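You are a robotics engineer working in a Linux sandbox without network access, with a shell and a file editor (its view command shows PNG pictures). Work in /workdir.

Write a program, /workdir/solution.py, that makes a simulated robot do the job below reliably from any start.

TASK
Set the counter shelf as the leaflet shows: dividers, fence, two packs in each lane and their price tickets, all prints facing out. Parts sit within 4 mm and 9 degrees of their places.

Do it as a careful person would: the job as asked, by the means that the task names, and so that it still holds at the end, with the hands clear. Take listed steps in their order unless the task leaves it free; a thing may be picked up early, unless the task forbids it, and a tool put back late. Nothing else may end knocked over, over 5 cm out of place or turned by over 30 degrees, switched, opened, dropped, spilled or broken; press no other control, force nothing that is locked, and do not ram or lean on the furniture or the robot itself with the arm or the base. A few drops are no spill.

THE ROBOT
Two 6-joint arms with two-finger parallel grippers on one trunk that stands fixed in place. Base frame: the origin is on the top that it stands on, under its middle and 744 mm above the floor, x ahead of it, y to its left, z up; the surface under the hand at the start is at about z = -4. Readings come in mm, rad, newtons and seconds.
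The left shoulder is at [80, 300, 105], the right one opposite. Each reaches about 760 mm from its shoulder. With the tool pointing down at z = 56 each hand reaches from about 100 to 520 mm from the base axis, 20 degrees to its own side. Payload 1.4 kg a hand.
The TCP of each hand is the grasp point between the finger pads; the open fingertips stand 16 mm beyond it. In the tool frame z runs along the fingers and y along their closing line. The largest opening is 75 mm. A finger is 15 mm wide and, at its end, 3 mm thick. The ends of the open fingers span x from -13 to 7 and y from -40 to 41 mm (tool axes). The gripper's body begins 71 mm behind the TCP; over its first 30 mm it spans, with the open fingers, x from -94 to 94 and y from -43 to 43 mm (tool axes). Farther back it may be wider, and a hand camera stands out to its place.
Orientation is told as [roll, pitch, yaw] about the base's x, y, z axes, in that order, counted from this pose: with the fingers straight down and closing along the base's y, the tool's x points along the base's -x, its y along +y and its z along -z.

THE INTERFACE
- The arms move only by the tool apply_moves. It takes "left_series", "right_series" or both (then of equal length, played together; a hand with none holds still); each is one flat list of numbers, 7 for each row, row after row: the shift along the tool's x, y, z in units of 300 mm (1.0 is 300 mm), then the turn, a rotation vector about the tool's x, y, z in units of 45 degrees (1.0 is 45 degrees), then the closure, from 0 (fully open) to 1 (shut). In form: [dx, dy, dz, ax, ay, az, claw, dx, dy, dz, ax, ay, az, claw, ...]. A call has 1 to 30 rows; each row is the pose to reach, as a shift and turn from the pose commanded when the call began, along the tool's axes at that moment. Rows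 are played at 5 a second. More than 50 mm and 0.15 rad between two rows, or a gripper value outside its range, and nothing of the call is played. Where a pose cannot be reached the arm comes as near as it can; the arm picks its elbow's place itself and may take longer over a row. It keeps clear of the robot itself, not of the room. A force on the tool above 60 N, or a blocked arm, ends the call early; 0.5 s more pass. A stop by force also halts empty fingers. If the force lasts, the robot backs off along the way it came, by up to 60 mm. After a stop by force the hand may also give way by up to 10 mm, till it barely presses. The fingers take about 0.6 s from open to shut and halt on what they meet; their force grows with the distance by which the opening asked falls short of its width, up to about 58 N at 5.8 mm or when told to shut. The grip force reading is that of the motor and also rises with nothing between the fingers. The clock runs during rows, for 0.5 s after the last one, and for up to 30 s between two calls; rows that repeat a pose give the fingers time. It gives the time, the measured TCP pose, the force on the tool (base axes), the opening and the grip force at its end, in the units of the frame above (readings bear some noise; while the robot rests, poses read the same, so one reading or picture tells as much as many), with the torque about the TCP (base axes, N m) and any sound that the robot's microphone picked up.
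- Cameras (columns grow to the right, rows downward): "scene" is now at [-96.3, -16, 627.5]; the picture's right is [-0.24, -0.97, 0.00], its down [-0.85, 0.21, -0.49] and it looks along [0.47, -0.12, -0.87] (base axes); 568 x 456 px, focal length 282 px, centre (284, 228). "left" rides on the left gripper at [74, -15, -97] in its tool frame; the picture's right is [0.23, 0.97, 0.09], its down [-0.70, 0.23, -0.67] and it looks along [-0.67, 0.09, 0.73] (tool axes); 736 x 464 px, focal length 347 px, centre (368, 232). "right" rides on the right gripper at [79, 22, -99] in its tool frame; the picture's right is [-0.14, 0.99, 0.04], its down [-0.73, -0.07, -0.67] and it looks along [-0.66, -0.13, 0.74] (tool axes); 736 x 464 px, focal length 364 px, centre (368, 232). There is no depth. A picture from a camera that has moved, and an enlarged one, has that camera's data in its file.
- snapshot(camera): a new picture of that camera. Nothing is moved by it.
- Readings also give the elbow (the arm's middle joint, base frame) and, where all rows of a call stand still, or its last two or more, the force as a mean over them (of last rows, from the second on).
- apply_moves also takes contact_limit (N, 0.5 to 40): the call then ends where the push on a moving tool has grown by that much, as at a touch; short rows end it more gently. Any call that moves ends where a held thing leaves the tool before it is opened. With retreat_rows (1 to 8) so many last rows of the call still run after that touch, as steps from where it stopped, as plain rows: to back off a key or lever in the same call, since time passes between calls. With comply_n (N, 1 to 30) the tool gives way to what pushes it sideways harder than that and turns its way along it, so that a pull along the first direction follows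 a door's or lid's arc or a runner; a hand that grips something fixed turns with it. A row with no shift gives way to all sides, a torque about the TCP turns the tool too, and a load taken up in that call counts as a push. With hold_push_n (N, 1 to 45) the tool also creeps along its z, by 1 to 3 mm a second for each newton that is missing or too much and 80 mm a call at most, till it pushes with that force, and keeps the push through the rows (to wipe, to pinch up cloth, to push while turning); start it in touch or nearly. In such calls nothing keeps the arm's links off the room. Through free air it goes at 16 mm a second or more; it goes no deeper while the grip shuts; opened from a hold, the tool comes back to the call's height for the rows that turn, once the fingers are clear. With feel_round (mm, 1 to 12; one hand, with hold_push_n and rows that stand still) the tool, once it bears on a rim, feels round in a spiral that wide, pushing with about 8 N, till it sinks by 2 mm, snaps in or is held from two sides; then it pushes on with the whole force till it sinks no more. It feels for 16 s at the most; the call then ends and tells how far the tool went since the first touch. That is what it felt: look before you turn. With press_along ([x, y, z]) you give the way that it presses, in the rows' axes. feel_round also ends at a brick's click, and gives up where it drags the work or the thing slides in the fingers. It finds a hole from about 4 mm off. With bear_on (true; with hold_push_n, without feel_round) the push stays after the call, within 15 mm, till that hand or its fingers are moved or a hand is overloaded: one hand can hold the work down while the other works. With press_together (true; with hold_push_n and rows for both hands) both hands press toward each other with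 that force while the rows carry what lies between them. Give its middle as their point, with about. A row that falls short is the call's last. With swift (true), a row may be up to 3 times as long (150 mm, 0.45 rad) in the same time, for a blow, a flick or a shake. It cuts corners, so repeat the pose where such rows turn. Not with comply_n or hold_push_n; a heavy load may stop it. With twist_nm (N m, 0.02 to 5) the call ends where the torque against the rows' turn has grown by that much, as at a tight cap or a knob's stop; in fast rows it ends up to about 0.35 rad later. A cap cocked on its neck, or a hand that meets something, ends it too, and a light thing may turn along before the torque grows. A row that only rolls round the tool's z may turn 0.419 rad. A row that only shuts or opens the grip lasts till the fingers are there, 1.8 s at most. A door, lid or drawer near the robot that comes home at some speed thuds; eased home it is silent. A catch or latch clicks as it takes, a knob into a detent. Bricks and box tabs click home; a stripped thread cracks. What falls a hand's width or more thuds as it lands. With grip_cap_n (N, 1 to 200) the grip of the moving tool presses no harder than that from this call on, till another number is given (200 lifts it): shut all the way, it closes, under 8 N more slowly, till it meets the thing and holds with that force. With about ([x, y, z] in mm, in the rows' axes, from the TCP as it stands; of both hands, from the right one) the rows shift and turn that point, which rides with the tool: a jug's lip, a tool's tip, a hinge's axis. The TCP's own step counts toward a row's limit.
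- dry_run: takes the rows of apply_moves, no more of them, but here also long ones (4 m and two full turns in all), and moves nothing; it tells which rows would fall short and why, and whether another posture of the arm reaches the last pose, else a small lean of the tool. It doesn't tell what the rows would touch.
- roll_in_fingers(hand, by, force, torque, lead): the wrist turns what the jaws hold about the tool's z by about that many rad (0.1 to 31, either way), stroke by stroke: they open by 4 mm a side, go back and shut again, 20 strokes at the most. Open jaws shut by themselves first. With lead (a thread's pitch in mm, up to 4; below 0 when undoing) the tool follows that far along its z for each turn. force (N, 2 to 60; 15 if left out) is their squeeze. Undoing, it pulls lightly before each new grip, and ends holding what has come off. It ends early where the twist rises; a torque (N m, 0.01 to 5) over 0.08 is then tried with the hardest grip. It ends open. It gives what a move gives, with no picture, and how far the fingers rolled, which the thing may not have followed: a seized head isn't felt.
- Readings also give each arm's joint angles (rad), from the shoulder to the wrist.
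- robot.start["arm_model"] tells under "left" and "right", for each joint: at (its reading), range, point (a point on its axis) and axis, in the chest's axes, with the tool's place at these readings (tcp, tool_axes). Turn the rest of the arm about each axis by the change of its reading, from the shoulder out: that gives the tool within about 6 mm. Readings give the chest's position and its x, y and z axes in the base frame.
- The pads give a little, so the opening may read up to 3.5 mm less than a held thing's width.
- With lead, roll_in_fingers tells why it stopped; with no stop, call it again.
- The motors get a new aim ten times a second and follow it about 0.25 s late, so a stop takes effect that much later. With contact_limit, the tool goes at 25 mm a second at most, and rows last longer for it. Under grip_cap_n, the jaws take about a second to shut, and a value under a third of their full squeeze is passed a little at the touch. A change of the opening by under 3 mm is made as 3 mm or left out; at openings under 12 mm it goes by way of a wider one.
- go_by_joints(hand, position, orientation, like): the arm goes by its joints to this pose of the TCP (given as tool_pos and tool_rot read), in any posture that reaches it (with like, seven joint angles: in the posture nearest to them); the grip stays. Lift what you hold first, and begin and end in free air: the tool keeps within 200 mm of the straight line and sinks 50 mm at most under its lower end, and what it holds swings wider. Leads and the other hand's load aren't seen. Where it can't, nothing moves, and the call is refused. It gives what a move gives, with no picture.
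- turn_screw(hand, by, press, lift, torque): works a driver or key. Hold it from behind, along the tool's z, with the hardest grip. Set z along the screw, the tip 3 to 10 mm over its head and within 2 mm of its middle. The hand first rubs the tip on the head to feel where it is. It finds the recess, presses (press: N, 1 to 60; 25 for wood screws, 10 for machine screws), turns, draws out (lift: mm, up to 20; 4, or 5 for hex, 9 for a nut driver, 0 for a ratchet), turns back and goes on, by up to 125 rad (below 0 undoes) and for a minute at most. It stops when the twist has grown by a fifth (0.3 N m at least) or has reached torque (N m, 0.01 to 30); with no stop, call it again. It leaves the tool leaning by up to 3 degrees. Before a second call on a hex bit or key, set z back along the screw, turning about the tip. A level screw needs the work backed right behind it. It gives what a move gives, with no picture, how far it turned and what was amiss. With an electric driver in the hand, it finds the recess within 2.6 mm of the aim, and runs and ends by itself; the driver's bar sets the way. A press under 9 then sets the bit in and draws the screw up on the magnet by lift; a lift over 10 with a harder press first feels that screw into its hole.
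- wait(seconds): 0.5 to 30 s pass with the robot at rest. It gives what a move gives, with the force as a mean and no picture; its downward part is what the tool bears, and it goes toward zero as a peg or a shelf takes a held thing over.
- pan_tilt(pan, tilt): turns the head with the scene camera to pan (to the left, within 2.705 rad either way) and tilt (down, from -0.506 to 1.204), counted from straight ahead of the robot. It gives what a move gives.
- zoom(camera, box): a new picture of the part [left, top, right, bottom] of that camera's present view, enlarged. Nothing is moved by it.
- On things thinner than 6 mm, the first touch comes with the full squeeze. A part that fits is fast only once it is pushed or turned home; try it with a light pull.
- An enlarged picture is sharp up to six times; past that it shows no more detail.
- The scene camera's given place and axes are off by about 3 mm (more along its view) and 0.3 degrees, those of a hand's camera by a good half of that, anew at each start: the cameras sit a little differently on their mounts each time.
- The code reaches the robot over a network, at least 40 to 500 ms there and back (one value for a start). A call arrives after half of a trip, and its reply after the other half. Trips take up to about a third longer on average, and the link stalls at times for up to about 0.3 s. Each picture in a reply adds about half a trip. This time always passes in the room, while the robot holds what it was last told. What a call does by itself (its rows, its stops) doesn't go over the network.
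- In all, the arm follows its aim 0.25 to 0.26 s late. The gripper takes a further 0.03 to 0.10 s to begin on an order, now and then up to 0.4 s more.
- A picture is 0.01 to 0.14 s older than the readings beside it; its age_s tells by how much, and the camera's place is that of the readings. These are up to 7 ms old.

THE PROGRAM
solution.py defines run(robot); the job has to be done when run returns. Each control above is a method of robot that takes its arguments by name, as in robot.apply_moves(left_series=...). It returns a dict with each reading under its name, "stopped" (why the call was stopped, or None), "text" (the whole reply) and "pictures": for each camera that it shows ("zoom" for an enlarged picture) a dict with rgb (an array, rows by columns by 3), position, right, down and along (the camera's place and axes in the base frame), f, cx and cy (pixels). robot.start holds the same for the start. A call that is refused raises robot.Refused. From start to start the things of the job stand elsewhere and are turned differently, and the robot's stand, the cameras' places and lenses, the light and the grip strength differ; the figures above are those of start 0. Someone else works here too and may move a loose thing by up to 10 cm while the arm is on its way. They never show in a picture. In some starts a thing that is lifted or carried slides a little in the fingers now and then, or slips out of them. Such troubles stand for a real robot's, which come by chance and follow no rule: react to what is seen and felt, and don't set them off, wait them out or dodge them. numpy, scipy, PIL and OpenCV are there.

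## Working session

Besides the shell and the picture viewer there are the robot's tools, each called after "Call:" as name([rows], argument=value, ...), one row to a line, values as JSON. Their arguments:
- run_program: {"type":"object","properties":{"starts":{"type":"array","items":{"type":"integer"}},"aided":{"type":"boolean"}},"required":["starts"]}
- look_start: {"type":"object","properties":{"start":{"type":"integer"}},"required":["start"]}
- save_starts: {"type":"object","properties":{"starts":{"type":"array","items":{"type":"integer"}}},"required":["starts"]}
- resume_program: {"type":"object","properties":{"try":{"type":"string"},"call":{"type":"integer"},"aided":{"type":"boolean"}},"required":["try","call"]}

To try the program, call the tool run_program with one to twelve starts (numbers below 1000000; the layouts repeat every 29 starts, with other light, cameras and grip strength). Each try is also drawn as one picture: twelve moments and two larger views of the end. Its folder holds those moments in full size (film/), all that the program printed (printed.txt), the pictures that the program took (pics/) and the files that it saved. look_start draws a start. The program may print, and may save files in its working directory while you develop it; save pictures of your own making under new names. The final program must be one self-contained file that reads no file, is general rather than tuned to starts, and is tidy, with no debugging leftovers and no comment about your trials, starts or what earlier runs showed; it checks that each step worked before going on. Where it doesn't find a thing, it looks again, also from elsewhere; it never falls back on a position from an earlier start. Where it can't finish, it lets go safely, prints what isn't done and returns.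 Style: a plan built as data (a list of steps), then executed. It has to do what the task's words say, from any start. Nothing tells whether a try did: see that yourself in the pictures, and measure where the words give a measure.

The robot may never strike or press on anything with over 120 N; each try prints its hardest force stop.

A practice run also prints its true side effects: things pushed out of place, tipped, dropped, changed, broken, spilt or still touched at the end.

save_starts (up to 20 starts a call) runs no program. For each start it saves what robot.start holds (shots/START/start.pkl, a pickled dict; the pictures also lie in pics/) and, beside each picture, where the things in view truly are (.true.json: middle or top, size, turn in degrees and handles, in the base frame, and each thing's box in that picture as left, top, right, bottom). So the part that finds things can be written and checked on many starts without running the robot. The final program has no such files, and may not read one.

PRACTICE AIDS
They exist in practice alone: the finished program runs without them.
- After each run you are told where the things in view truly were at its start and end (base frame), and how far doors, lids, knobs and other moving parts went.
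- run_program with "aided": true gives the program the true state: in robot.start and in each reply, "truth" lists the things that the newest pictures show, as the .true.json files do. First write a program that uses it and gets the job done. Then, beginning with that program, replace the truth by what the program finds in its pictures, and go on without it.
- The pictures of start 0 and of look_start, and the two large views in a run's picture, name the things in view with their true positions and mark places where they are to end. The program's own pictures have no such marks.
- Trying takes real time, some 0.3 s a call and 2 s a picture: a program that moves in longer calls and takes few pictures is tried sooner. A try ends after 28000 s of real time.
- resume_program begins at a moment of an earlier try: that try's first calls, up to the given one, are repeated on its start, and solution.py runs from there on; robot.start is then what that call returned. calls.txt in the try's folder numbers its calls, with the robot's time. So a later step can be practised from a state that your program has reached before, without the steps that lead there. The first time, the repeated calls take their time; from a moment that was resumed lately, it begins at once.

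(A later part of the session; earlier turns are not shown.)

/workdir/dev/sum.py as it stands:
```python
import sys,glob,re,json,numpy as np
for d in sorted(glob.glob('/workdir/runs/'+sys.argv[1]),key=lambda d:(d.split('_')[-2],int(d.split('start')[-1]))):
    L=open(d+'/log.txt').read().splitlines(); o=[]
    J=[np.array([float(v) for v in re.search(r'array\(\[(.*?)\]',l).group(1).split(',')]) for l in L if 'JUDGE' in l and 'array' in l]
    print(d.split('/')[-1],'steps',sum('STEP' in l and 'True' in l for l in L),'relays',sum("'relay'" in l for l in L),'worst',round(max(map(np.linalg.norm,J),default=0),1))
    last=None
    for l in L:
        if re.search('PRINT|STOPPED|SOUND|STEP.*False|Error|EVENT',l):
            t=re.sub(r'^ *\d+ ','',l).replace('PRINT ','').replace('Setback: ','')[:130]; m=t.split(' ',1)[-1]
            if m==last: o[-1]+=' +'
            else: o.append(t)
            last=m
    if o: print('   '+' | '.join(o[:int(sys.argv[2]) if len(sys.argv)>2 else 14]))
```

Call:
run_program(starts=[100,104,109,110,66,80,58,83,84,85,88,89], aided=true)

```text
start 100: the program ran to its end; ended at 1186 s after 1008 calls; force stops 0; side effects: none; picture: runs/056_start100/film.png
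truly, at the start (base frame, mm): counter shelf middle [396.0, -159.0, 57.0], turned 1.0 degrees; shelf divider middle [260.0, 44.0, 24.0], turned -88.0 degrees; shelf divider middle [261.0, 7.0, 24.0], turned -88.0 degrees; shelf divider middle [264.0, -20.0, 24.0], turned -86.0 degrees; front fence middle [235.0, -249.0, 18.0], turned -88.0 degrees; tape pack middle [98.0, -12.0, 33.0], turned -86.0 degrees; tape pack middle [413.0, -285.0, 33.0], turned -9.0 degrees; crayon box middle [93.0, -100.0, 41.0], turned -6.0 degrees; crayon box middle [457.0, -24.0, 41.0], turned -144.0 degrees; yellow price ticket middle [277.0, -544.0, 18.0], turned 100.0 degrees; chalk box middle [387.0, 63.0, 37.0], turned 74.0 degrees; chalk box middle [256.0, -642.0, 37.0], turned -171.0 degrees; blue price ticket middle [252.0, -547.0, 18.0], turned -88.0 degrees; glue stick pack middle [397.0, -383.0, 39.0], turned -143.0 degrees; glue stick pack middle [339.0, -312.0, 39.0], turned 121.0 degrees; orange swirl top middle [403.0, 314.0, 14.0], turned 137.0 degrees
truly, at the end (base frame, mm): counter shelf middle [396.0, -159.0, 57.0], turned 1.0 degrees; shelf divider middle [319.0, -150.0, 21.0], turned -77.0 degrees; shelf divider middle [261.0, 7.0, 24.0], turned -88.0 degrees; shelf divider middle [264.0, -20.0, 24.0], turned -86.0 degrees; front fence middle [235.0, -249.0, 18.0], turned -88.0 degrees; tape pack middle [413.0, -285.0, 33.0], turned -9.0 degrees; red price ticket middle [301.0, -216.0, 27.0], turned 1.0 degrees; crayon box middle [364.0, -118.0, 56.0], turned 1.0 degrees; crayon box middle [457.0, -24.0, 41.0], turned -144.0 degrees; yellow price ticket middle [365.0, -215.0, 27.0], turned 1.0 degrees; chalk box middle [429.0, -157.0, 52.0], turned 1.0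 degrees; chalk box middle [427.0, -117.0, 52.0], turned 1.0 degrees; blue price ticket middle [429.0, -213.0, 27.0], turned 1.0 degrees; glue stick pack middle [491.0, -116.0, 54.0], turned 1.0 degrees; glue stick pack middle [492.0, -155.0, 54.0], turned 1.0 degrees; orange price ticket middle [494.0, -212.0, 27.0], turned 1.0 degrees
cpu 224 calls 1004
judge 8 ['divider ([-12.8, -9.8, -10.6], -78.0, 90)', 'divider ([-76.8, -9.8, -10.6], -78.0, 90)']

start 104: the program ran to its end; ended at 1525 s after 1106 calls; force stops 0; side effects: none; picture: runs/056_start104/film.png
truly, at the start (base frame, mm): counter shelf middle [368.0, -316.0, 62.0], turned -86.0 degrees; shelf divider middle [264.0, -36.0, 28.0], turned -81.0 degrees; shelf divider middle [269.0, -71.0, 28.0], turned -84.0 degrees; shelf divider middle [258.0, -107.0, 28.0], turned -85.0 degrees; front fence middle [244.0, -342.0, 22.0], turned -87.0 degrees; tape pack middle [361.0, -126.0, 37.0], turned 53.0 degrees; tape pack middle [497.0, 56.0, 37.0], turned 121.0 degrees; red price ticket middle [308.0, -574.0, 22.0], turned -89.0 degrees; crayon box middle [146.0, -393.0, 45.0], turned -147.0 degrees; crayon box middle [460.0, -111.0, 45.0], turned -156.0 degrees; yellow price ticket middle [280.0, -641.0, 22.0], turned 89.0 degrees; chalk box middle [418.0, -562.0, 41.0], turned -23.0 degrees; chalk box middle [98.0, -651.0, 41.0], turned -130.0 degrees; blue price ticket middle [311.0, -638.0, 22.0], turned -87.0 degrees; glue stick pack middle [397.0, -631.0, 43.0], turned 139.0 degrees; glue stick pack middle [160.0, -531.0, 43.0], turned 78.0 degrees
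truly, at the end (base frame, mm): counter shelf middle [368.0, -316.0, 62.0], turned -86.0 degrees; shelf divider middle [386.0, -249.0, 37.0], turned -86.0 degrees; shelf divider middle [390.0, -315.0, 37.0], turned -86.0 degrees; shelf divider middle [395.0, -381.0, 37.0], turned -86.0 degrees; front fence middle [341.0, -319.0, 32.0], turned 93.0 degrees; tape pack middle [403.0, -215.0, 53.0], turned -86.0 degrees; tape pack middle [362.0, -218.0, 53.0], turned -86.0 degrees; red price ticket middle [305.0, -222.0, 32.0], turned -86.0 degrees; crayon box middle [369.0, -284.0, 61.0], turned -86.0 degrees; crayon box middle [409.0, -281.0, 61.0], turned -87.0 degrees; yellow price ticket middle [309.0, -287.0, 32.0], turned -87.0 degrees; chalk box middle [372.0, -350.0, 57.0], turned -87.0 degrees; chalk box middle [413.0, -347.0, 57.0], turned -85.0 degrees; blue price ticket middle [313.0, -352.0, 32.0], turned -86.0 degrees; glue stick pack middle [417.0, -412.0, 59.0], turned -86.0 degrees; glue stick pack middle [375.0, -414.0, 59.0], turned -86.0 degrees
cpu 165 calls 1102
judge 16 []

start 109: the program ran to its end; ended at 2181 s after 1552 calls; force stops 0; side effects: none; picture: runs/056_start109/film.png
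truly, at the start (base frame, mm): counter shelf middle [293.0, 113.0, 56.0], turned -95.0 degrees; shelf divider middle [265.0, 386.0, 22.0], turned -99.0 degrees; shelf divider middle [257.0, 351.0, 22.0], turned -96.0 degrees; shelf divider middle [244.0, 312.0, 22.0], turned -90.0 degrees; front fence middle [192.0, 78.0, 17.0], turned -94.0 degrees; tape pack middle [496.0, 366.0, 32.0], turned 70.0 degrees; tape pack middle [233.0, 490.0, 32.0], turned 162.0 degrees; red price ticket middle [229.0, -136.0, 17.0], turned 86.0 degrees; crayon box middle [407.0, 275.0, 39.0], turned -147.0 degrees; crayon box middle [508.0, -256.0, 39.0], turned 96.0 degrees; yellow price ticket middle [197.0, -208.0, 17.0], turned 92.0 degrees; chalk box middle [386.0, -275.0, 36.0], turned -25.0 degrees; chalk box middle [70.0, -144.0, 36.0], turned 159.0 degrees; blue price ticket middle [175.0, -141.0, 17.0], turned 86.0 degrees; glue stick pack middle [408.0, 155.0, 38.0], turned -23.0 degrees; glue stick pack middle [414.0, 60.0, 38.0], turned 112.0 degrees
truly, at the end (base frame, mm): counter shelf middle [293.0, 114.0, 56.0], turned -94.0 degrees; shelf divider middle [320.0, 177.0, 32.0], turned -94.0 degrees; shelf divider middle [315.0, 112.0, 32.0], turned -94.0 degrees; shelf divider middle [309.0, 48.0, 32.0], turned -94.0 degrees; front fence middle [266.0, 116.0, 26.0], turned -94.0 degrees; tape pack middle [301.0, 211.0, 47.0], turned -95.0 degrees; tape pack middle [342.0, 207.0, 47.0], turned -94.0 degrees; red price ticket middle [245.0, 215.0, 26.0], turned -94.0 degrees; crayon box middle [337.0, 143.0, 55.0], turned -94.0 degrees; crayon box middle [296.0, 147.0, 55.0], turned -94.0 degrees; yellow price ticket middle [240.0, 150.0, 26.0], turned -94.0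 degrees; chalk box middle [292.0, 81.0, 51.0], turned -95.0 degrees; chalk box middle [333.0, 79.0, 51.0], turned -94.0 degrees; blue price ticket middle [235.0, 86.0, 26.0], turned -94.0 degrees; glue stick pack middle [288.0, 18.0, 53.0], turned -95.0 degrees; glue stick pack middle [326.0, 13.0, 53.0], turned -94.0 degrees
cpu 179 calls 1548
judge 16 []

start 110: the program ran to its end; ended at 1749 s after 1692 calls; force stops 0; side effects: none; picture: runs/056_start110/film.png
truly, at the start (base frame, mm): counter shelf middle [314.0, -103.0, 56.0], turned -83.0 degrees; shelf divider middle [273.0, 237.0, 21.0], turned -108.0 degrees; shelf divider middle [236.0, 203.0, 21.0], turned -95.0 degrees; shelf divider middle [255.0, 163.0, 21.0], turned -88.0 degrees; front fence middle [198.0, -56.0, 15.0], turned -96.0 degrees; tape pack middle [233.0, -474.0, 31.0], turned 171.0 degrees; tape pack middle [552.0, 246.0, 31.0], turned -144.0 degrees; crayon box middle [119.0, -24.0, 39.0], turned -112.0 degrees; crayon box middle [0.0, -161.0, 39.0], turned -141.0 degrees; yellow price ticket middle [211.0, -291.0, 15.0], turned -98.0 degrees; chalk box middle [442.0, -171.0, 35.0], turned -153.0 degrees; chalk box middle [357.0, -364.0, 35.0], turned 85.0 degrees; blue price ticket middle [179.0, -283.0, 15.0], turned -96.0 degrees; glue stick pack middle [365.0, 170.0, 37.0], turned -42.0 degrees; glue stick pack middle [441.0, 149.0, 37.0], turned 53.0 degrees; tester sign middle [506.0, 361.0, 52.0], turned -96.0 degrees
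truly, at the end (base frame, mm): counter shelf middle [314.0, -103.0, 56.0], turned -83.0 degrees; shelf divider middle [343.0, -168.0, 31.0], turned -83.0 degrees; shelf divider middle [335.0, -100.0, 31.0], turned -83.0 degrees; shelf divider middle [328.0, -32.0, 31.0], turned -83.0 degrees; front fence middle [286.0, -106.0, 25.0], turned -83.0 degrees; tape pack middle [345.0, 5.0, 47.0], turned -82.0 degrees; tape pack middle [302.0, -1.0, 47.0], turned -83.0 degrees; red price ticket middle [244.0, -8.0, 25.0], turned -83.0 degrees; crayon box middle [353.0, -64.0, 55.0], turned -84.0 degrees; crayon box middle [309.0, -68.0, 55.0], turned -83.0 degrees; yellow price ticket middle [252.0, -76.0, 25.0], turned -83.0 degrees; chalk box middle [319.0, -137.0, 51.0], turned -83.0 degrees; chalk box middle [361.0, -131.0, 51.0], turned -84.0 degrees; blue price ticket middle [259.0, -143.0, 25.0], turned -83.0 degrees; glue stick pack middle [369.0, -198.0, 53.0], turned -83.0 degrees; glue stick pack middle [326.0, -204.0, 53.0], turned -84.0 degrees
cpu 204 calls 1688
judge 15 ['orange ticket None']

start 66: the program ran to its end; ended at 1745 s after 1877 calls; force stops 0; side effects: none; picture: runs/056_start66/film.png
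truly, at the start (base frame, mm): counter shelf middle [343.0, 172.0, 52.0], turned -107.0 degrees; shelf divider middle [202.0, 457.0, 20.0], turned -85.0 degrees; shelf divider middle [215.0, 420.0, 20.0], turned -85.0 degrees; shelf divider middle [225.0, 373.0, 20.0], turned -77.0 degrees; front fence middle [205.0, 175.0, 14.0], turned -82.0 degrees; tape pack middle [437.0, -210.0, 29.0], turned -38.0 degrees; tape pack middle [433.0, 6.0, 29.0], turned 49.0 degrees; red price ticket middle [269.0, -62.0, 14.0], turned -83.0 degrees; crayon box middle [367.0, 517.0, 36.0], turned 19.0 degrees; crayon box middle [134.0, -148.0, 36.0], turned -140.0 degrees; yellow price ticket middle [236.0, -61.0, 14.0], turned -100.0 degrees; chalk box middle [295.0, 419.0, 33.0], turned -129.0 degrees; chalk box middle [227.0, 540.0, 33.0], turned 123.0 degrees; blue price ticket middle [222.0, -138.0, 14.0], turned 92.0 degrees; glue stick pack middle [74.0, 461.0, 35.0], turned -45.0 degrees; glue stick pack middle [142.0, -53.0, 35.0], turned -177.0 degrees
truly, at the end (base frame, mm): counter shelf middle [343.0, 172.0, 52.0], turned -107.0 degrees; shelf divider middle [382.0, 227.0, 29.0], turned -107.0 degrees; shelf divider middle [363.0, 166.0, 29.0], turned -107.0 degrees; shelf divider middle [344.0, 105.0, 29.0], turned -107.0 degrees; front fence middle [318.0, 180.0, 23.0], turned -107.0 degrees; tape pack middle [410.0, 253.0, 44.0], turned -107.0 degrees; tape pack middle [372.0, 264.0, 44.0], turned -108.0 degrees; red price ticket middle [318.0, 280.0, 23.0], turned -107.0 degrees; crayon box middle [390.0, 191.0, 51.0], turned -108.0 degrees; crayon box middle [353.0, 203.0, 51.0], turned -108.0 degrees; yellow price ticket middle [300.0, 219.0, 23.0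], turned -107.0 degrees; chalk box middle [372.0, 129.0, 48.0], turned -107.0 degrees; chalk box middle [335.0, 142.0, 48.0], turned -107.0 degrees; blue price ticket middle [280.0, 158.0, 23.0], turned -107.0 degrees; glue stick pack middle [316.0, 80.0, 50.0], turned -106.0 degrees; glue stick pack middle [353.0, 69.0, 50.0], turned -107.0 degrees
cpu 184 calls 1873
judge 15 ['orange ticket None']

start 80: the program ran to its end; ended at 1920 s after 1600 calls; force stops 0; side effects: none; picture: runs/056_start80/film.png
truly, at the start (base frame, mm): counter shelf middle [293.0, 113.0, 56.0], turned -95.0 degrees; shelf divider middle [265.0, 386.0, 22.0], turned -99.0 degrees; shelf divider middle [257.0, 351.0, 22.0], turned -96.0 degrees; shelf divider middle [244.0, 312.0, 22.0], turned -90.0 degrees; front fence middle [192.0, 78.0, 17.0], turned -94.0 degrees; tape pack middle [496.0, 366.0, 32.0], turned 70.0 degrees; tape pack middle [233.0, 490.0, 32.0], turned 162.0 degrees; red price ticket middle [229.0, -136.0, 17.0], turned 86.0 degrees; crayon box middle [407.0, 275.0, 39.0], turned -147.0 degrees; crayon box middle [508.0, -256.0, 39.0], turned 96.0 degrees; yellow price ticket middle [197.0, -208.0, 17.0], turned 92.0 degrees; chalk box middle [386.0, -275.0, 36.0], turned -25.0 degrees; chalk box middle [70.0, -144.0, 36.0], turned 159.0 degrees; blue price ticket middle [175.0, -141.0, 17.0], turned 86.0 degrees; glue stick pack middle [408.0, 155.0, 38.0], turned -23.0 degrees; glue stick pack middle [414.0, 60.0, 38.0], turned 112.0 degrees
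truly, at the end (base frame, mm): counter shelf middle [293.0, 113.0, 56.0], turned -95.0 degrees; shelf divider middle [319.0, 176.0, 32.0], turned -95.0 degrees; shelf divider middle [315.0, 111.0, 32.0], turned -95.0 degrees; shelf divider middle [309.0, 47.0, 32.0], turned -94.0 degrees; front fence middle [266.0, 115.0, 26.0], turned -94.0 degrees; tape pack middle [302.0, 210.0, 47.0], turned -95.0 degrees; tape pack middle [342.0, 206.0, 47.0], turned -95.0 degrees; red price ticket middle [245.0, 214.0, 26.0], turned -94.0 degrees; crayon box middle [337.0, 143.0, 55.0], turned -95.0 degrees; crayon box middle [296.0, 144.0, 55.0], turned -95.0 degrees; yellow price ticket middle [240.0, 149.0, 26.0], turned -94.0 degrees; chalk box middle [292.0, 82.0, 51.0], turned -94.0 degrees; chalk box middle [332.0, 78.0, 51.0], turned -94.0 degrees; blue price ticket middle [235.0, 85.0, 26.0], turned -94.0 degrees; glue stick pack middle [286.0, 16.0, 53.0], turned -94.0 degrees; glue stick pack middle [327.0, 12.0, 53.0], turned -94.0 degrees
cpu 184 calls 1596
judge 15 ['orange ticket None']

start 58: the program ran to its end; ended at 1730 s after 1991 calls; force stops 0; side effects: none; picture: runs/056_start58/film.png
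truly, at the start (base frame, mm): counter shelf middle [297.0, -155.0, 56.0], turned 176.0 degrees; shelf divider middle [192.0, 202.0, 23.0], turned -93.0 degrees; shelf divider middle [203.0, 166.0, 23.0], turned -94.0 degrees; shelf divider middle [196.0, 133.0, 23.0], turned -89.0 degrees; front fence middle [140.0, -96.0, 17.0], turned -94.0 degrees; tape pack middle [251.0, -270.0, 33.0], turned 116.0 degrees; tape pack middle [66.0, 111.0, 33.0], turned 29.0 degrees; crayon box middle [-25.0, -228.0, 40.0], turned 33.0 degrees; crayon box middle [410.0, -415.0, 40.0], turned 101.0 degrees; yellow price ticket middle [147.0, -311.0, 17.0], turned -98.0 degrees; chalk box middle [231.0, 269.0, 36.0], turned -44.0 degrees; chalk box middle [66.0, -142.0, 36.0], turned 41.0 degrees; glue stick pack middle [293.0, 123.0, 38.0], turned 116.0 degrees; glue stick pack middle [198.0, -506.0, 38.0], turned 161.0 degrees; orange price ticket middle [176.0, -322.0, 17.0], turned 86.0 degrees; tester sign middle [433.0, 383.0, 53.0], turned -94.0 degrees
truly, at the end (base frame, mm): counter shelf middle [297.0, -156.0, 56.0], turned 176.0 degrees; shelf divider middle [360.0, -181.0, 33.0], turned 176.0 degrees; shelf divider middle [232.0, -172.0, 33.0], turned 176.0 degrees; shelf divider middle [295.0, -176.0, 33.0], turned 176.0 degrees; front fence middle [298.0, -129.0, 27.0], turned 176.0 degrees; tape pack middle [390.0, -203.0, 48.0], turned 177.0 degrees; tape pack middle [394.0, -162.0, 48.0], turned 178.0 degrees; red price ticket middle [397.0, -106.0, 27.0], turned 176.0 degrees; crayon box middle [329.0, -157.0, 55.0], turned 177.0 degrees; crayon box middle [326.0, -198.0, 55.0], turned 177.0 degrees; yellow price ticket middle [332.0, -102.0, 27.0],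 turned 176.0 degrees; chalk box middle [263.0, -193.0, 51.0], turned 176.0 degrees; chalk box middle [265.0, -154.0, 51.0], turned 176.0 degrees; blue price ticket middle [268.0, -98.0, 27.0], turned 177.0 degrees; glue stick pack middle [200.0, -148.0, 53.0], turned 176.0 degrees; glue stick pack middle [198.0, -191.0, 53.0], turned 176.0 degrees
cpu 192 calls 1987
judge 15 ['orange ticket None']

start 83: the program ran to its end; ended at 2181 s after 1140 calls; force stops 0; side effects: none; picture: runs/056_start83/film.png
truly, at the start (base frame, mm): counter shelf middle [390.0, -92.0, 60.0], turned -68.0 degrees; shelf divider middle [210.0, 177.0, 24.0], turned -76.0 degrees; shelf divider middle [221.0, 137.0, 24.0], turned -76.0 degrees; shelf divider middle [252.0, 92.0, 24.0], turned -71.0 degrees; front fence middle [250.0, -119.0, 18.0], turned -76.0 degrees; tape pack middle [489.0, -265.0, 35.0], turned 121.0 degrees; tape pack middle [256.0, -395.0, 35.0], turned 149.0 degrees; red price ticket middle [341.0, -403.0, 18.0], turned -62.0 degrees; crayon box middle [124.0, -54.0, 43.0], turned 164.0 degrees; crayon box middle [404.0, 197.0, 43.0], turned -17.0 degrees; yellow price ticket middle [358.0, -317.0, 18.0], turned 104.0 degrees; chalk box middle [270.0, 333.0, 39.0], turned 52.0 degrees; chalk box middle [641.0, -405.0, 39.0], turned -42.0 degrees; blue price ticket middle [372.0, -411.0, 18.0], turned -78.0 degrees; glue stick pack middle [67.0, 130.0, 41.0], turned -178.0 degrees; glue stick pack middle [529.0, -491.0, 41.0], turned 144.0 degrees
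truly, at the end (base frame, mm): counter shelf middle [390.0, -92.0, 60.0], turned -68.0 degrees; shelf divider middle [436.0, -149.0, 35.0], turned -68.0 degrees; shelf divider middle [411.0, -83.0, 35.0], turned -68.0 degrees; shelf divider middle [386.0, -18.0, 35.0], turned -68.0 degrees; front fence middle [362.0, -104.0, 28.0], turned -68.0 degrees; tape pack middle [352.0, 7.0, 51.0], turned -68.0 degrees; tape pack middle [392.0, 23.0, 51.0], turned -67.0 degrees; red price ticket middle [293.0, -17.0, 28.0], turned -68.0 degrees; crayon box middle [418.0, -43.0, 59.0], turned -69.0 degrees; crayon box middle [377.0, -60.0, 59.0], turned -69.0 degrees; yellow price ticket middle [320.0, -82.0, 28.0], turned -68.0 degrees; chalk box middle [444.0, -107.0, 55.0], turned -68.0 degrees; chalk box middle [403.0, -124.0, 55.0], turned -68.0 degrees; blue price ticket middle [346.0, -147.0, 28.0], turned -68.0 degrees; glue stick pack middle [471.0, -174.0, 57.0], turned -68.0 degrees; glue stick pack middle [430.0, -190.0, 57.0], turned -67.0 degrees
cpu 188 calls 1136
judge 15 ['orange ticket None']

start 84: the program ran to its end; ended at 1718 s after 1473 calls; force stops 0; side effects: none; picture: runs/056_start84/film.png
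truly, at the start (base frame, mm): counter shelf middle [363.0, -88.0, 60.0], turned -94.0 degrees; shelf divider middle [249.0, 281.0, 23.0], turned -95.0 degrees; shelf divider middle [259.0, 243.0, 23.0], turned -106.0 degrees; shelf divider middle [253.0, 187.0, 23.0], turned -95.0 degrees; front fence middle [201.0, -22.0, 17.0], turned -95.0 degrees; tape pack middle [300.0, 353.0, 34.0], turned -119.0 degrees; tape pack middle [153.0, 89.0, 34.0], turned 13.0 degrees; red price ticket middle [187.0, -251.0, 17.0], turned 86.0 degrees; crayon box middle [488.0, -324.0, 42.0], turned 176.0 degrees; crayon box middle [412.0, 314.0, 42.0], turned -142.0 degrees; yellow price ticket middle [221.0, -331.0, 17.0], turned 84.0 degrees; chalk box middle [401.0, 165.0, 38.0], turned -94.0 degrees; chalk box middle [312.0, -312.0, 38.0], turned -45.0 degrees; blue price ticket middle [238.0, -244.0, 17.0], turned -95.0 degrees; glue stick pack middle [149.0, -42.0, 40.0], turned -130.0 degrees; glue stick pack middle [431.0, -409.0, 40.0], turned 79.0 degrees
truly, at the end (base frame, mm): counter shelf middle [363.0, -88.0, 60.0], turned -94.0 degrees; shelf divider middle [381.0, -161.0, 34.0], turned 86.0 degrees; shelf divider middle [386.0, -89.0, 34.0], turned 86.0 degrees; shelf divider middle [389.0, -18.0, 34.0], turned -94.0 degrees; front fence middle [333.0, -86.0, 27.0], turned -94.0 degrees; tape pack middle [416.0, 16.0, 51.0], turned -94.0 degrees; tape pack middle [371.0, 20.0, 51.0], turned -94.0 degrees; red price ticket middle [308.0, 24.0, 27.0], turned -94.0 degrees; crayon box middle [366.0, -53.0, 59.0], turned -95.0 degrees; crayon box middle [411.0, -55.0, 59.0], turned -94.0 degrees; yellow price ticket middle [304.0, -48.0, 27.0], turned -94.0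 degrees; chalk box middle [360.0, -123.0, 55.0], turned -94.0 degrees; chalk box middle [407.0, -127.0, 55.0], turned -94.0 degrees; blue price ticket middle [298.0, -119.0, 27.0], turned -94.0 degrees; glue stick pack middle [357.0, -195.0, 57.0], turned -94.0 degrees; glue stick pack middle [402.0, -198.0, 57.0], turned -94.0 degrees
cpu 174 calls 1469
judge 15 ['orange ticket None']

start 85: the program ran to its end; ended at 1358 s after 1241 calls; force stops 0; side effects: none; picture: runs/056_start85/film.png
truly, at the start (base frame, mm): counter shelf middle [323.0, 97.0, 63.0], turned -100.0 degrees; shelf divider middle [271.0, 396.0, 26.0], turned -96.0 degrees; shelf divider middle [271.0, 374.0, 26.0], turned -94.0 degrees; shelf divider middle [252.0, 348.0, 26.0], turned -89.0 degrees; front fence middle [209.0, 138.0, 20.0], turned -94.0 degrees; tape pack middle [424.0, 487.0, 37.0], turned -142.0 degrees; tape pack middle [114.0, 129.0, 37.0], turned -142.0 degrees; red price ticket middle [260.0, -186.0, 20.0], turned -90.0 degrees; crayon box middle [156.0, -66.0, 45.0], turned 178.0 degrees; crayon box middle [156.0, -150.0, 45.0], turned 0.0 degrees; yellow price ticket middle [222.0, -167.0, 20.0], turned -86.0 degrees; chalk box middle [391.0, 339.0, 41.0], turned 14.0 degrees; chalk box middle [478.0, 292.0, 41.0], turned -163.0 degrees; blue price ticket middle [266.0, -108.0, 20.0], turned -90.0 degrees; glue stick pack middle [398.0, -159.0, 43.0], turned -8.0 degrees; glue stick pack middle [418.0, -230.0, 43.0], turned 31.0 degrees
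truly, at the end (base frame, mm): counter shelf middle [324.0, 97.0, 63.0], turned -100.0 degrees; shelf divider middle [359.0, 163.0, 37.0], turned -101.0 degrees; shelf divider middle [346.0, 92.0, 37.0], turned -101.0 degrees; shelf divider middle [334.0, 22.0, 37.0], turned -100.0 degrees; front fence middle [294.0, 103.0, 31.0], turned -100.0 degrees; tape pack middle [388.0, 194.0, 54.0], turned -101.0 degrees; tape pack middle [344.0, 203.0, 54.0], turned -100.0 degrees; red price ticket middle [282.0, 213.0, 31.0], turned -101.0 degrees; crayon box middle [375.0, 124.0, 62.0], turned -100.0 degrees; crayon box middle [330.0, 132.0, 62.0], turned -101.0 degrees; yellow price ticket middle [269.0, 143.0, 31.0], turned -101.0 degrees; chalk box middle [318.0, 60.0, 58.0], turned -100.0 degrees; chalk box middle [362.0, 53.0, 58.0], turned -101.0 degrees; blue price ticket middle [256.0, 72.0, 31.0], turned -101.0 degrees; glue stick pack middle [349.0, -18.0, 60.0], turned -101.0 degrees; glue stick pack middle [305.0, -8.0, 60.0], turned -101.0 degrees
cpu 152 calls 1237
judge 15 ['orange ticket None']

start 88: the program ran to its end; ended at 1744 s after 2346 calls; force stops 0; side effects: none; picture: runs/056_start88/film.png
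truly, at the start (base frame, mm): counter shelf middle [345.0, -63.0, 66.0], turned 129.0 degrees; shelf divider middle [191.0, 231.0, 30.0], turned -84.0 degrees; shelf divider middle [205.0, 202.0, 30.0], turned -87.0 degrees; shelf divider middle [202.0, 162.0, 30.0], turned -91.0 degrees; front fence middle [189.0, -67.0, 24.0], turned -84.0 degrees; tape pack middle [243.0, -467.0, 40.0], turned -40.0 degrees; tape pack middle [346.0, -390.0, 40.0], turned 125.0 degrees; red price ticket middle [267.0, -279.0, 24.0], turned 96.0 degrees; crayon box middle [260.0, 356.0, 48.0], turned -76.0 degrees; crayon box middle [393.0, 164.0, 48.0], turned -61.0 degrees; yellow price ticket middle [229.0, -277.0, 24.0], turned -70.0 degrees; chalk box middle [456.0, -416.0, 44.0], turned 70.0 degrees; chalk box middle [295.0, 192.0, 44.0], turned 162.0 degrees; blue price ticket middle [256.0, -372.0, 24.0], turned 98.0 degrees; glue stick pack middle [410.0, 266.0, 46.0], turned 112.0 degrees; glue stick pack middle [484.0, -248.0, 46.0], turned -80.0 degrees
truly, at the end (base frame, mm): counter shelf middle [345.0, -63.0, 66.0], turned 129.0 degrees; shelf divider middle [283.0, -24.0, 40.0], turned 129.0 degrees; shelf divider middle [328.0, -77.0, 40.0], turned 129.0 degrees; shelf divider middle [372.0, -133.0, 40.0], turned 129.0 degrees; front fence middle [368.0, -44.0, 34.0], turned -51.0 degrees; tape pack middle [411.0, -147.0, 56.0], turned 128.0 degrees; tape pack middle [376.0, -173.0, 56.0], turned 129.0 degrees; red price ticket middle [459.0, -107.0, 34.0], turned 129.0 degrees; crayon box middle [367.0, -91.0, 65.0], turned 129.0 degrees; crayon box middle [334.0, -119.0, 65.0], turned 130.0 degrees; yellow price ticket middle [451.0, -39.0, 2.0], turned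 106.0 degrees; chalk box middle [323.0, -36.0, 61.0], turned 129.0 degrees; chalk box middle [288.0, -65.0, 61.0], turned 130.0 degrees; blue price ticket middle [370.0, 2.0, 34.0], turned 129.0 degrees; glue stick pack middle [244.0, -10.0, 63.0], turned 129.0 degrees; glue stick pack middle [281.0, 18.0, 63.0], turned 130.0 degrees
cpu 228 calls 2342
judge 14 ['yellow ticket ([-13.1, -36.6, -30.9], -23.0, 90)', 'orange ticket None']

start 89: the program ran to its end; ended at 2299 s after 1458 calls; force stops 0; side effects: none; picture: runs/056_start89/film.png
truly, at the start (base frame, mm): counter shelf middle [367.0, -149.0, 52.0], turned 103.0 degrees; shelf divider middle [238.0, 159.0, 19.0], turned -79.0 degrees; shelf divider middle [229.0, 131.0, 19.0], turned -72.0 degrees; shelf divider middle [239.0, 82.0, 19.0], turned -79.0 degrees; front fence middle [246.0, -138.0, 14.0], turned -79.0 degrees; tape pack middle [405.0, -384.0, 29.0], turned -163.0 degrees; tape pack middle [293.0, 209.0, 29.0], turned -30.0 degrees; red price ticket middle [296.0, -363.0, 14.0], turned -79.0 degrees; crayon box middle [488.0, -96.0, 36.0], turned -179.0 degrees; crayon box middle [332.0, 301.0, 36.0], turned -20.0 degrees; yellow price ticket middle [339.0, -347.0, 14.0], turned 101.0 degrees; chalk box middle [218.0, -375.0, 32.0], turned 5.0 degrees; chalk box middle [231.0, 280.0, 32.0], turned 151.0 degrees; blue price ticket middle [355.0, -425.0, 14.0], turned 100.0 degrees; glue stick pack middle [492.0, -179.0, 34.0], turned -136.0 degrees; glue stick pack middle [225.0, -500.0, 34.0], turned -133.0 degrees
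truly, at the end (base frame, mm): counter shelf middle [366.0, -149.0, 52.0], turned 103.0 degrees; shelf divider middle [347.0, -154.0, 29.0], turned 103.0 degrees; shelf divider middle [331.0, -91.0, 29.0], turned -77.0 degrees; shelf divider middle [363.0, -216.0, 29.0], turned -77.0 degrees; front fence middle [393.0, -143.0, 23.0], turned 103.0 degrees; tape pack middle [349.0, -252.0, 44.0], turned 103.0 degrees; tape pack middle [387.0, -242.0, 44.0], turned 103.0 degrees; red price ticket middle [443.0, -229.0, 23.0], turned 103.0 degrees; crayon box middle [333.0, -189.0, 51.0], turned 104.0 degrees; crayon box middle [374.0, -181.0, 51.0], turned 103.0 degrees; yellow price ticket middle [428.0, -167.0, 23.0], turned 103.0 degrees; chalk box middle [318.0, -128.0, 47.0], turned 103.0 degrees; chalk box middle [358.0, -119.0, 47.0], turned 104.0 degrees; blue price ticket middle [413.0, -105.0, 23.0], turned 103.0 degrees; glue stick pack middle [304.0, -65.0, 49.0], turned 103.0 degrees; glue stick pack middle [344.0, -55.0, 49.0], turned 103.0 degrees
cpu 195 calls 1454
judge 15 ['orange ticket None']
```

```bash
cd /workdir && ls && ls runs | tail -30 && wc -l src/*.py && dev/sum.py '056_*' 24 2>&1 | head -100
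```

```text
dev
exp
pics
runs
shots
solution.py
src
start0
v
054_start49
054_start51
054_start52
054_start58
054_start61
054_start63
054_start64
054_start66
054_start80
054_start87
055_start110
055_start49
055_start52
055_start58
055_start61
055_start66
055_start80
055_start87
056_start100
056_start104
056_start109
056_start110
056_start58
056_start66
056_start80
056_start83
056_start84
056_start85
056_start88
056_start89
    18 src/00_head.py
   149 src/10_kin.py
   118 src/20_shapes.py
   151 src/22_things.py
    58 src/24_body.py
   267 src/30_vision.py
   214 src/40_survey.py
   121 src/42_fallen.py
   215 src/45_world.py
   154 src/50_arm.py
   338 src/60_plan.py
   175 src/70_rig.py
   306 src/74_scout.py
   256 src/75_work.py
   158 src/80_job.py
  2698 total
bash: line 855: dev/sum.py: Permission denied
```

```bash
cd /workdir && python3 dev/sum.py '056_*' 24 2>&1 | head -100; cat dev/lg.sh; cat dev/mkd.sh
```

```text
056_start58 steps 16 relays 6 worst 2.2
   c1574 no way is found to bring the yellow ticket to its place. + + + + | c1602 STEP ticket yellow False | c1987 The shelf is set as the leaflet shows.
056_start66 steps 16 relays 7 worst 2.0
   c1873 The shelf is set as the leaflet shows.
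056_start80 steps 16 relays 8 worst 2.0
   c388 the left arm: it fell short. | c1596 The shelf is set as the leaflet shows.
056_start83 steps 16 relays 6 worst 2.4
   c347 STOPPED stopped in row 7 (left hand): the held thing left the tool; the commanded pose is now the measured one | c347 the left arm: stopped in row 7 (left hand): the held thing left the tool; the commanded pose is now the measured one. | c347 The blue pack has slipped out of the fingers. | c1136 The shelf is set as the leaflet shows.
056_start84 steps 16 relays 4 worst 1.7
   c654 STOPPED stopped in row 14 (right hand): the held thing left the tool; the commanded pose is now the measured one | c654 the right arm: stopped in row 14 (right hand): the held thing left the tool; the commanded pose is now the measured one. | c654 The orange pack has slipped out of the fingers. | c1469 The shelf is set as the leaflet shows.
056_start85 steps 16 relays 2 worst 1.9
   c1237 The shelf is set as the leaflet shows.
056_start88 steps 15 relays 4 worst 49.7
   c2143 SOUND heard: thud | c2146 the yellow ticket didn't stay where it was put. | c2195 the yellow ticket is not where it was. | c2218 no way is found to bring the yellow ticket to its place. + + | c2237 STEP ticket yellow False | c2311 no way is found to bring the yellow ticket to its place. + + + + | c2319 STEP ticket yellow False | c2327 no way is found to bring the yellow ticket to its place. + + + + | c2335 STEP ticket yellow False | c2342 Not done: yellow ticket (tickets).
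056_start89 steps 16 relays 4 worst 2.7
   c675 something holds the right arm back. | c1424 no way is found to bring the divider to its place. + + + + | c1432 STEP divider None False | c1439 no way is found to bring the divider to its place. + + + + | c1447 STEP divider None False | c1454 Not done: divider (dividers).
056_start100 steps 9 relays 2 worst 201.1
   c73 STOPPED stopped in row 14 (right hand): the held thing left the tool; the commanded pose is now the measured one | c73 SOUND heard: thud | c73 the right arm: stopped in row 14 (right hand): the held thing left the tool; the commanded pose is now the measured one. | c73 The divider has slipped out of the fingers. | c88 min() iterable argument is empty. + + + | c94 STEP divider None False | c96 min() iterable argument is empty. + + + + | c104 STEP divider None False | c106 min() iterable argument is empty. + + + + | c114 STEP divider None False | c121 min() iterable argument is empty. + + + + | c129 STEP divider None False | c131 min() iterable argument is empty. + + + + | c139 STEP divider None False | c141 min() iterable argument is empty. + + + + | c149 STEP divider None False | c156 min() iterable argument is empty. + + + + | c164 STEP divider None False | c166 min() iterable argument is empty. + + + + | c174 STEP divider None False | c176 min() iterable argument is empty. + + + + | c184 STEP divider None False | c191 min() iterable argument is empty. + + + + | c199 STEP divider None False
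056_start104 steps 16 relays 2 worst 3.1
   c1102 The shelf is set as the leaflet shows.
056_start109 steps 16 relays 8 worst 2.2
   c470 the divider is not where it was. + + | c1548 The shelf is set as the leaflet shows.
056_start110 steps 16 relays 5 worst 1.9
   c981 STOPPED stopped in row 8 (right hand): the held thing left the tool; the commanded pose is now the measured one | c981 the right arm: stopped in row 8 (right hand): the held thing left the tool; the commanded pose is now the measured one. | c981 The blue pack has slipped out of the fingers. | c1007 STOPPED stopped in row 4 (right hand): the held thing left the tool; the commanded pose is now the measured one | c1007 the right arm: stopped in row 4 (right hand): the held thing left the tool; the commanded pose is now the measured one. | c1007 The blue pack has slipped out of the fingers. | c1688 The shelf is set as the leaflet shows.
#!/bin/bash
# lg.sh run c0 c1 [pattern]
awk -v a=$2 -v b=$3 '{n=substr($2,2)+0} n>=a&&n<=b' /workdir/runs/$1/log.txt | grep -E "${4:-.}" | sed -E 's/ +/ /g; s/\[ /[/g' | cut -c1-170
#!/bin/bash
cd /workdir; cat src/*.py exp/dbg.py > solution.py; echo "D.limit=${1:-99}" >> solution.py; python -c "import solution"
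```

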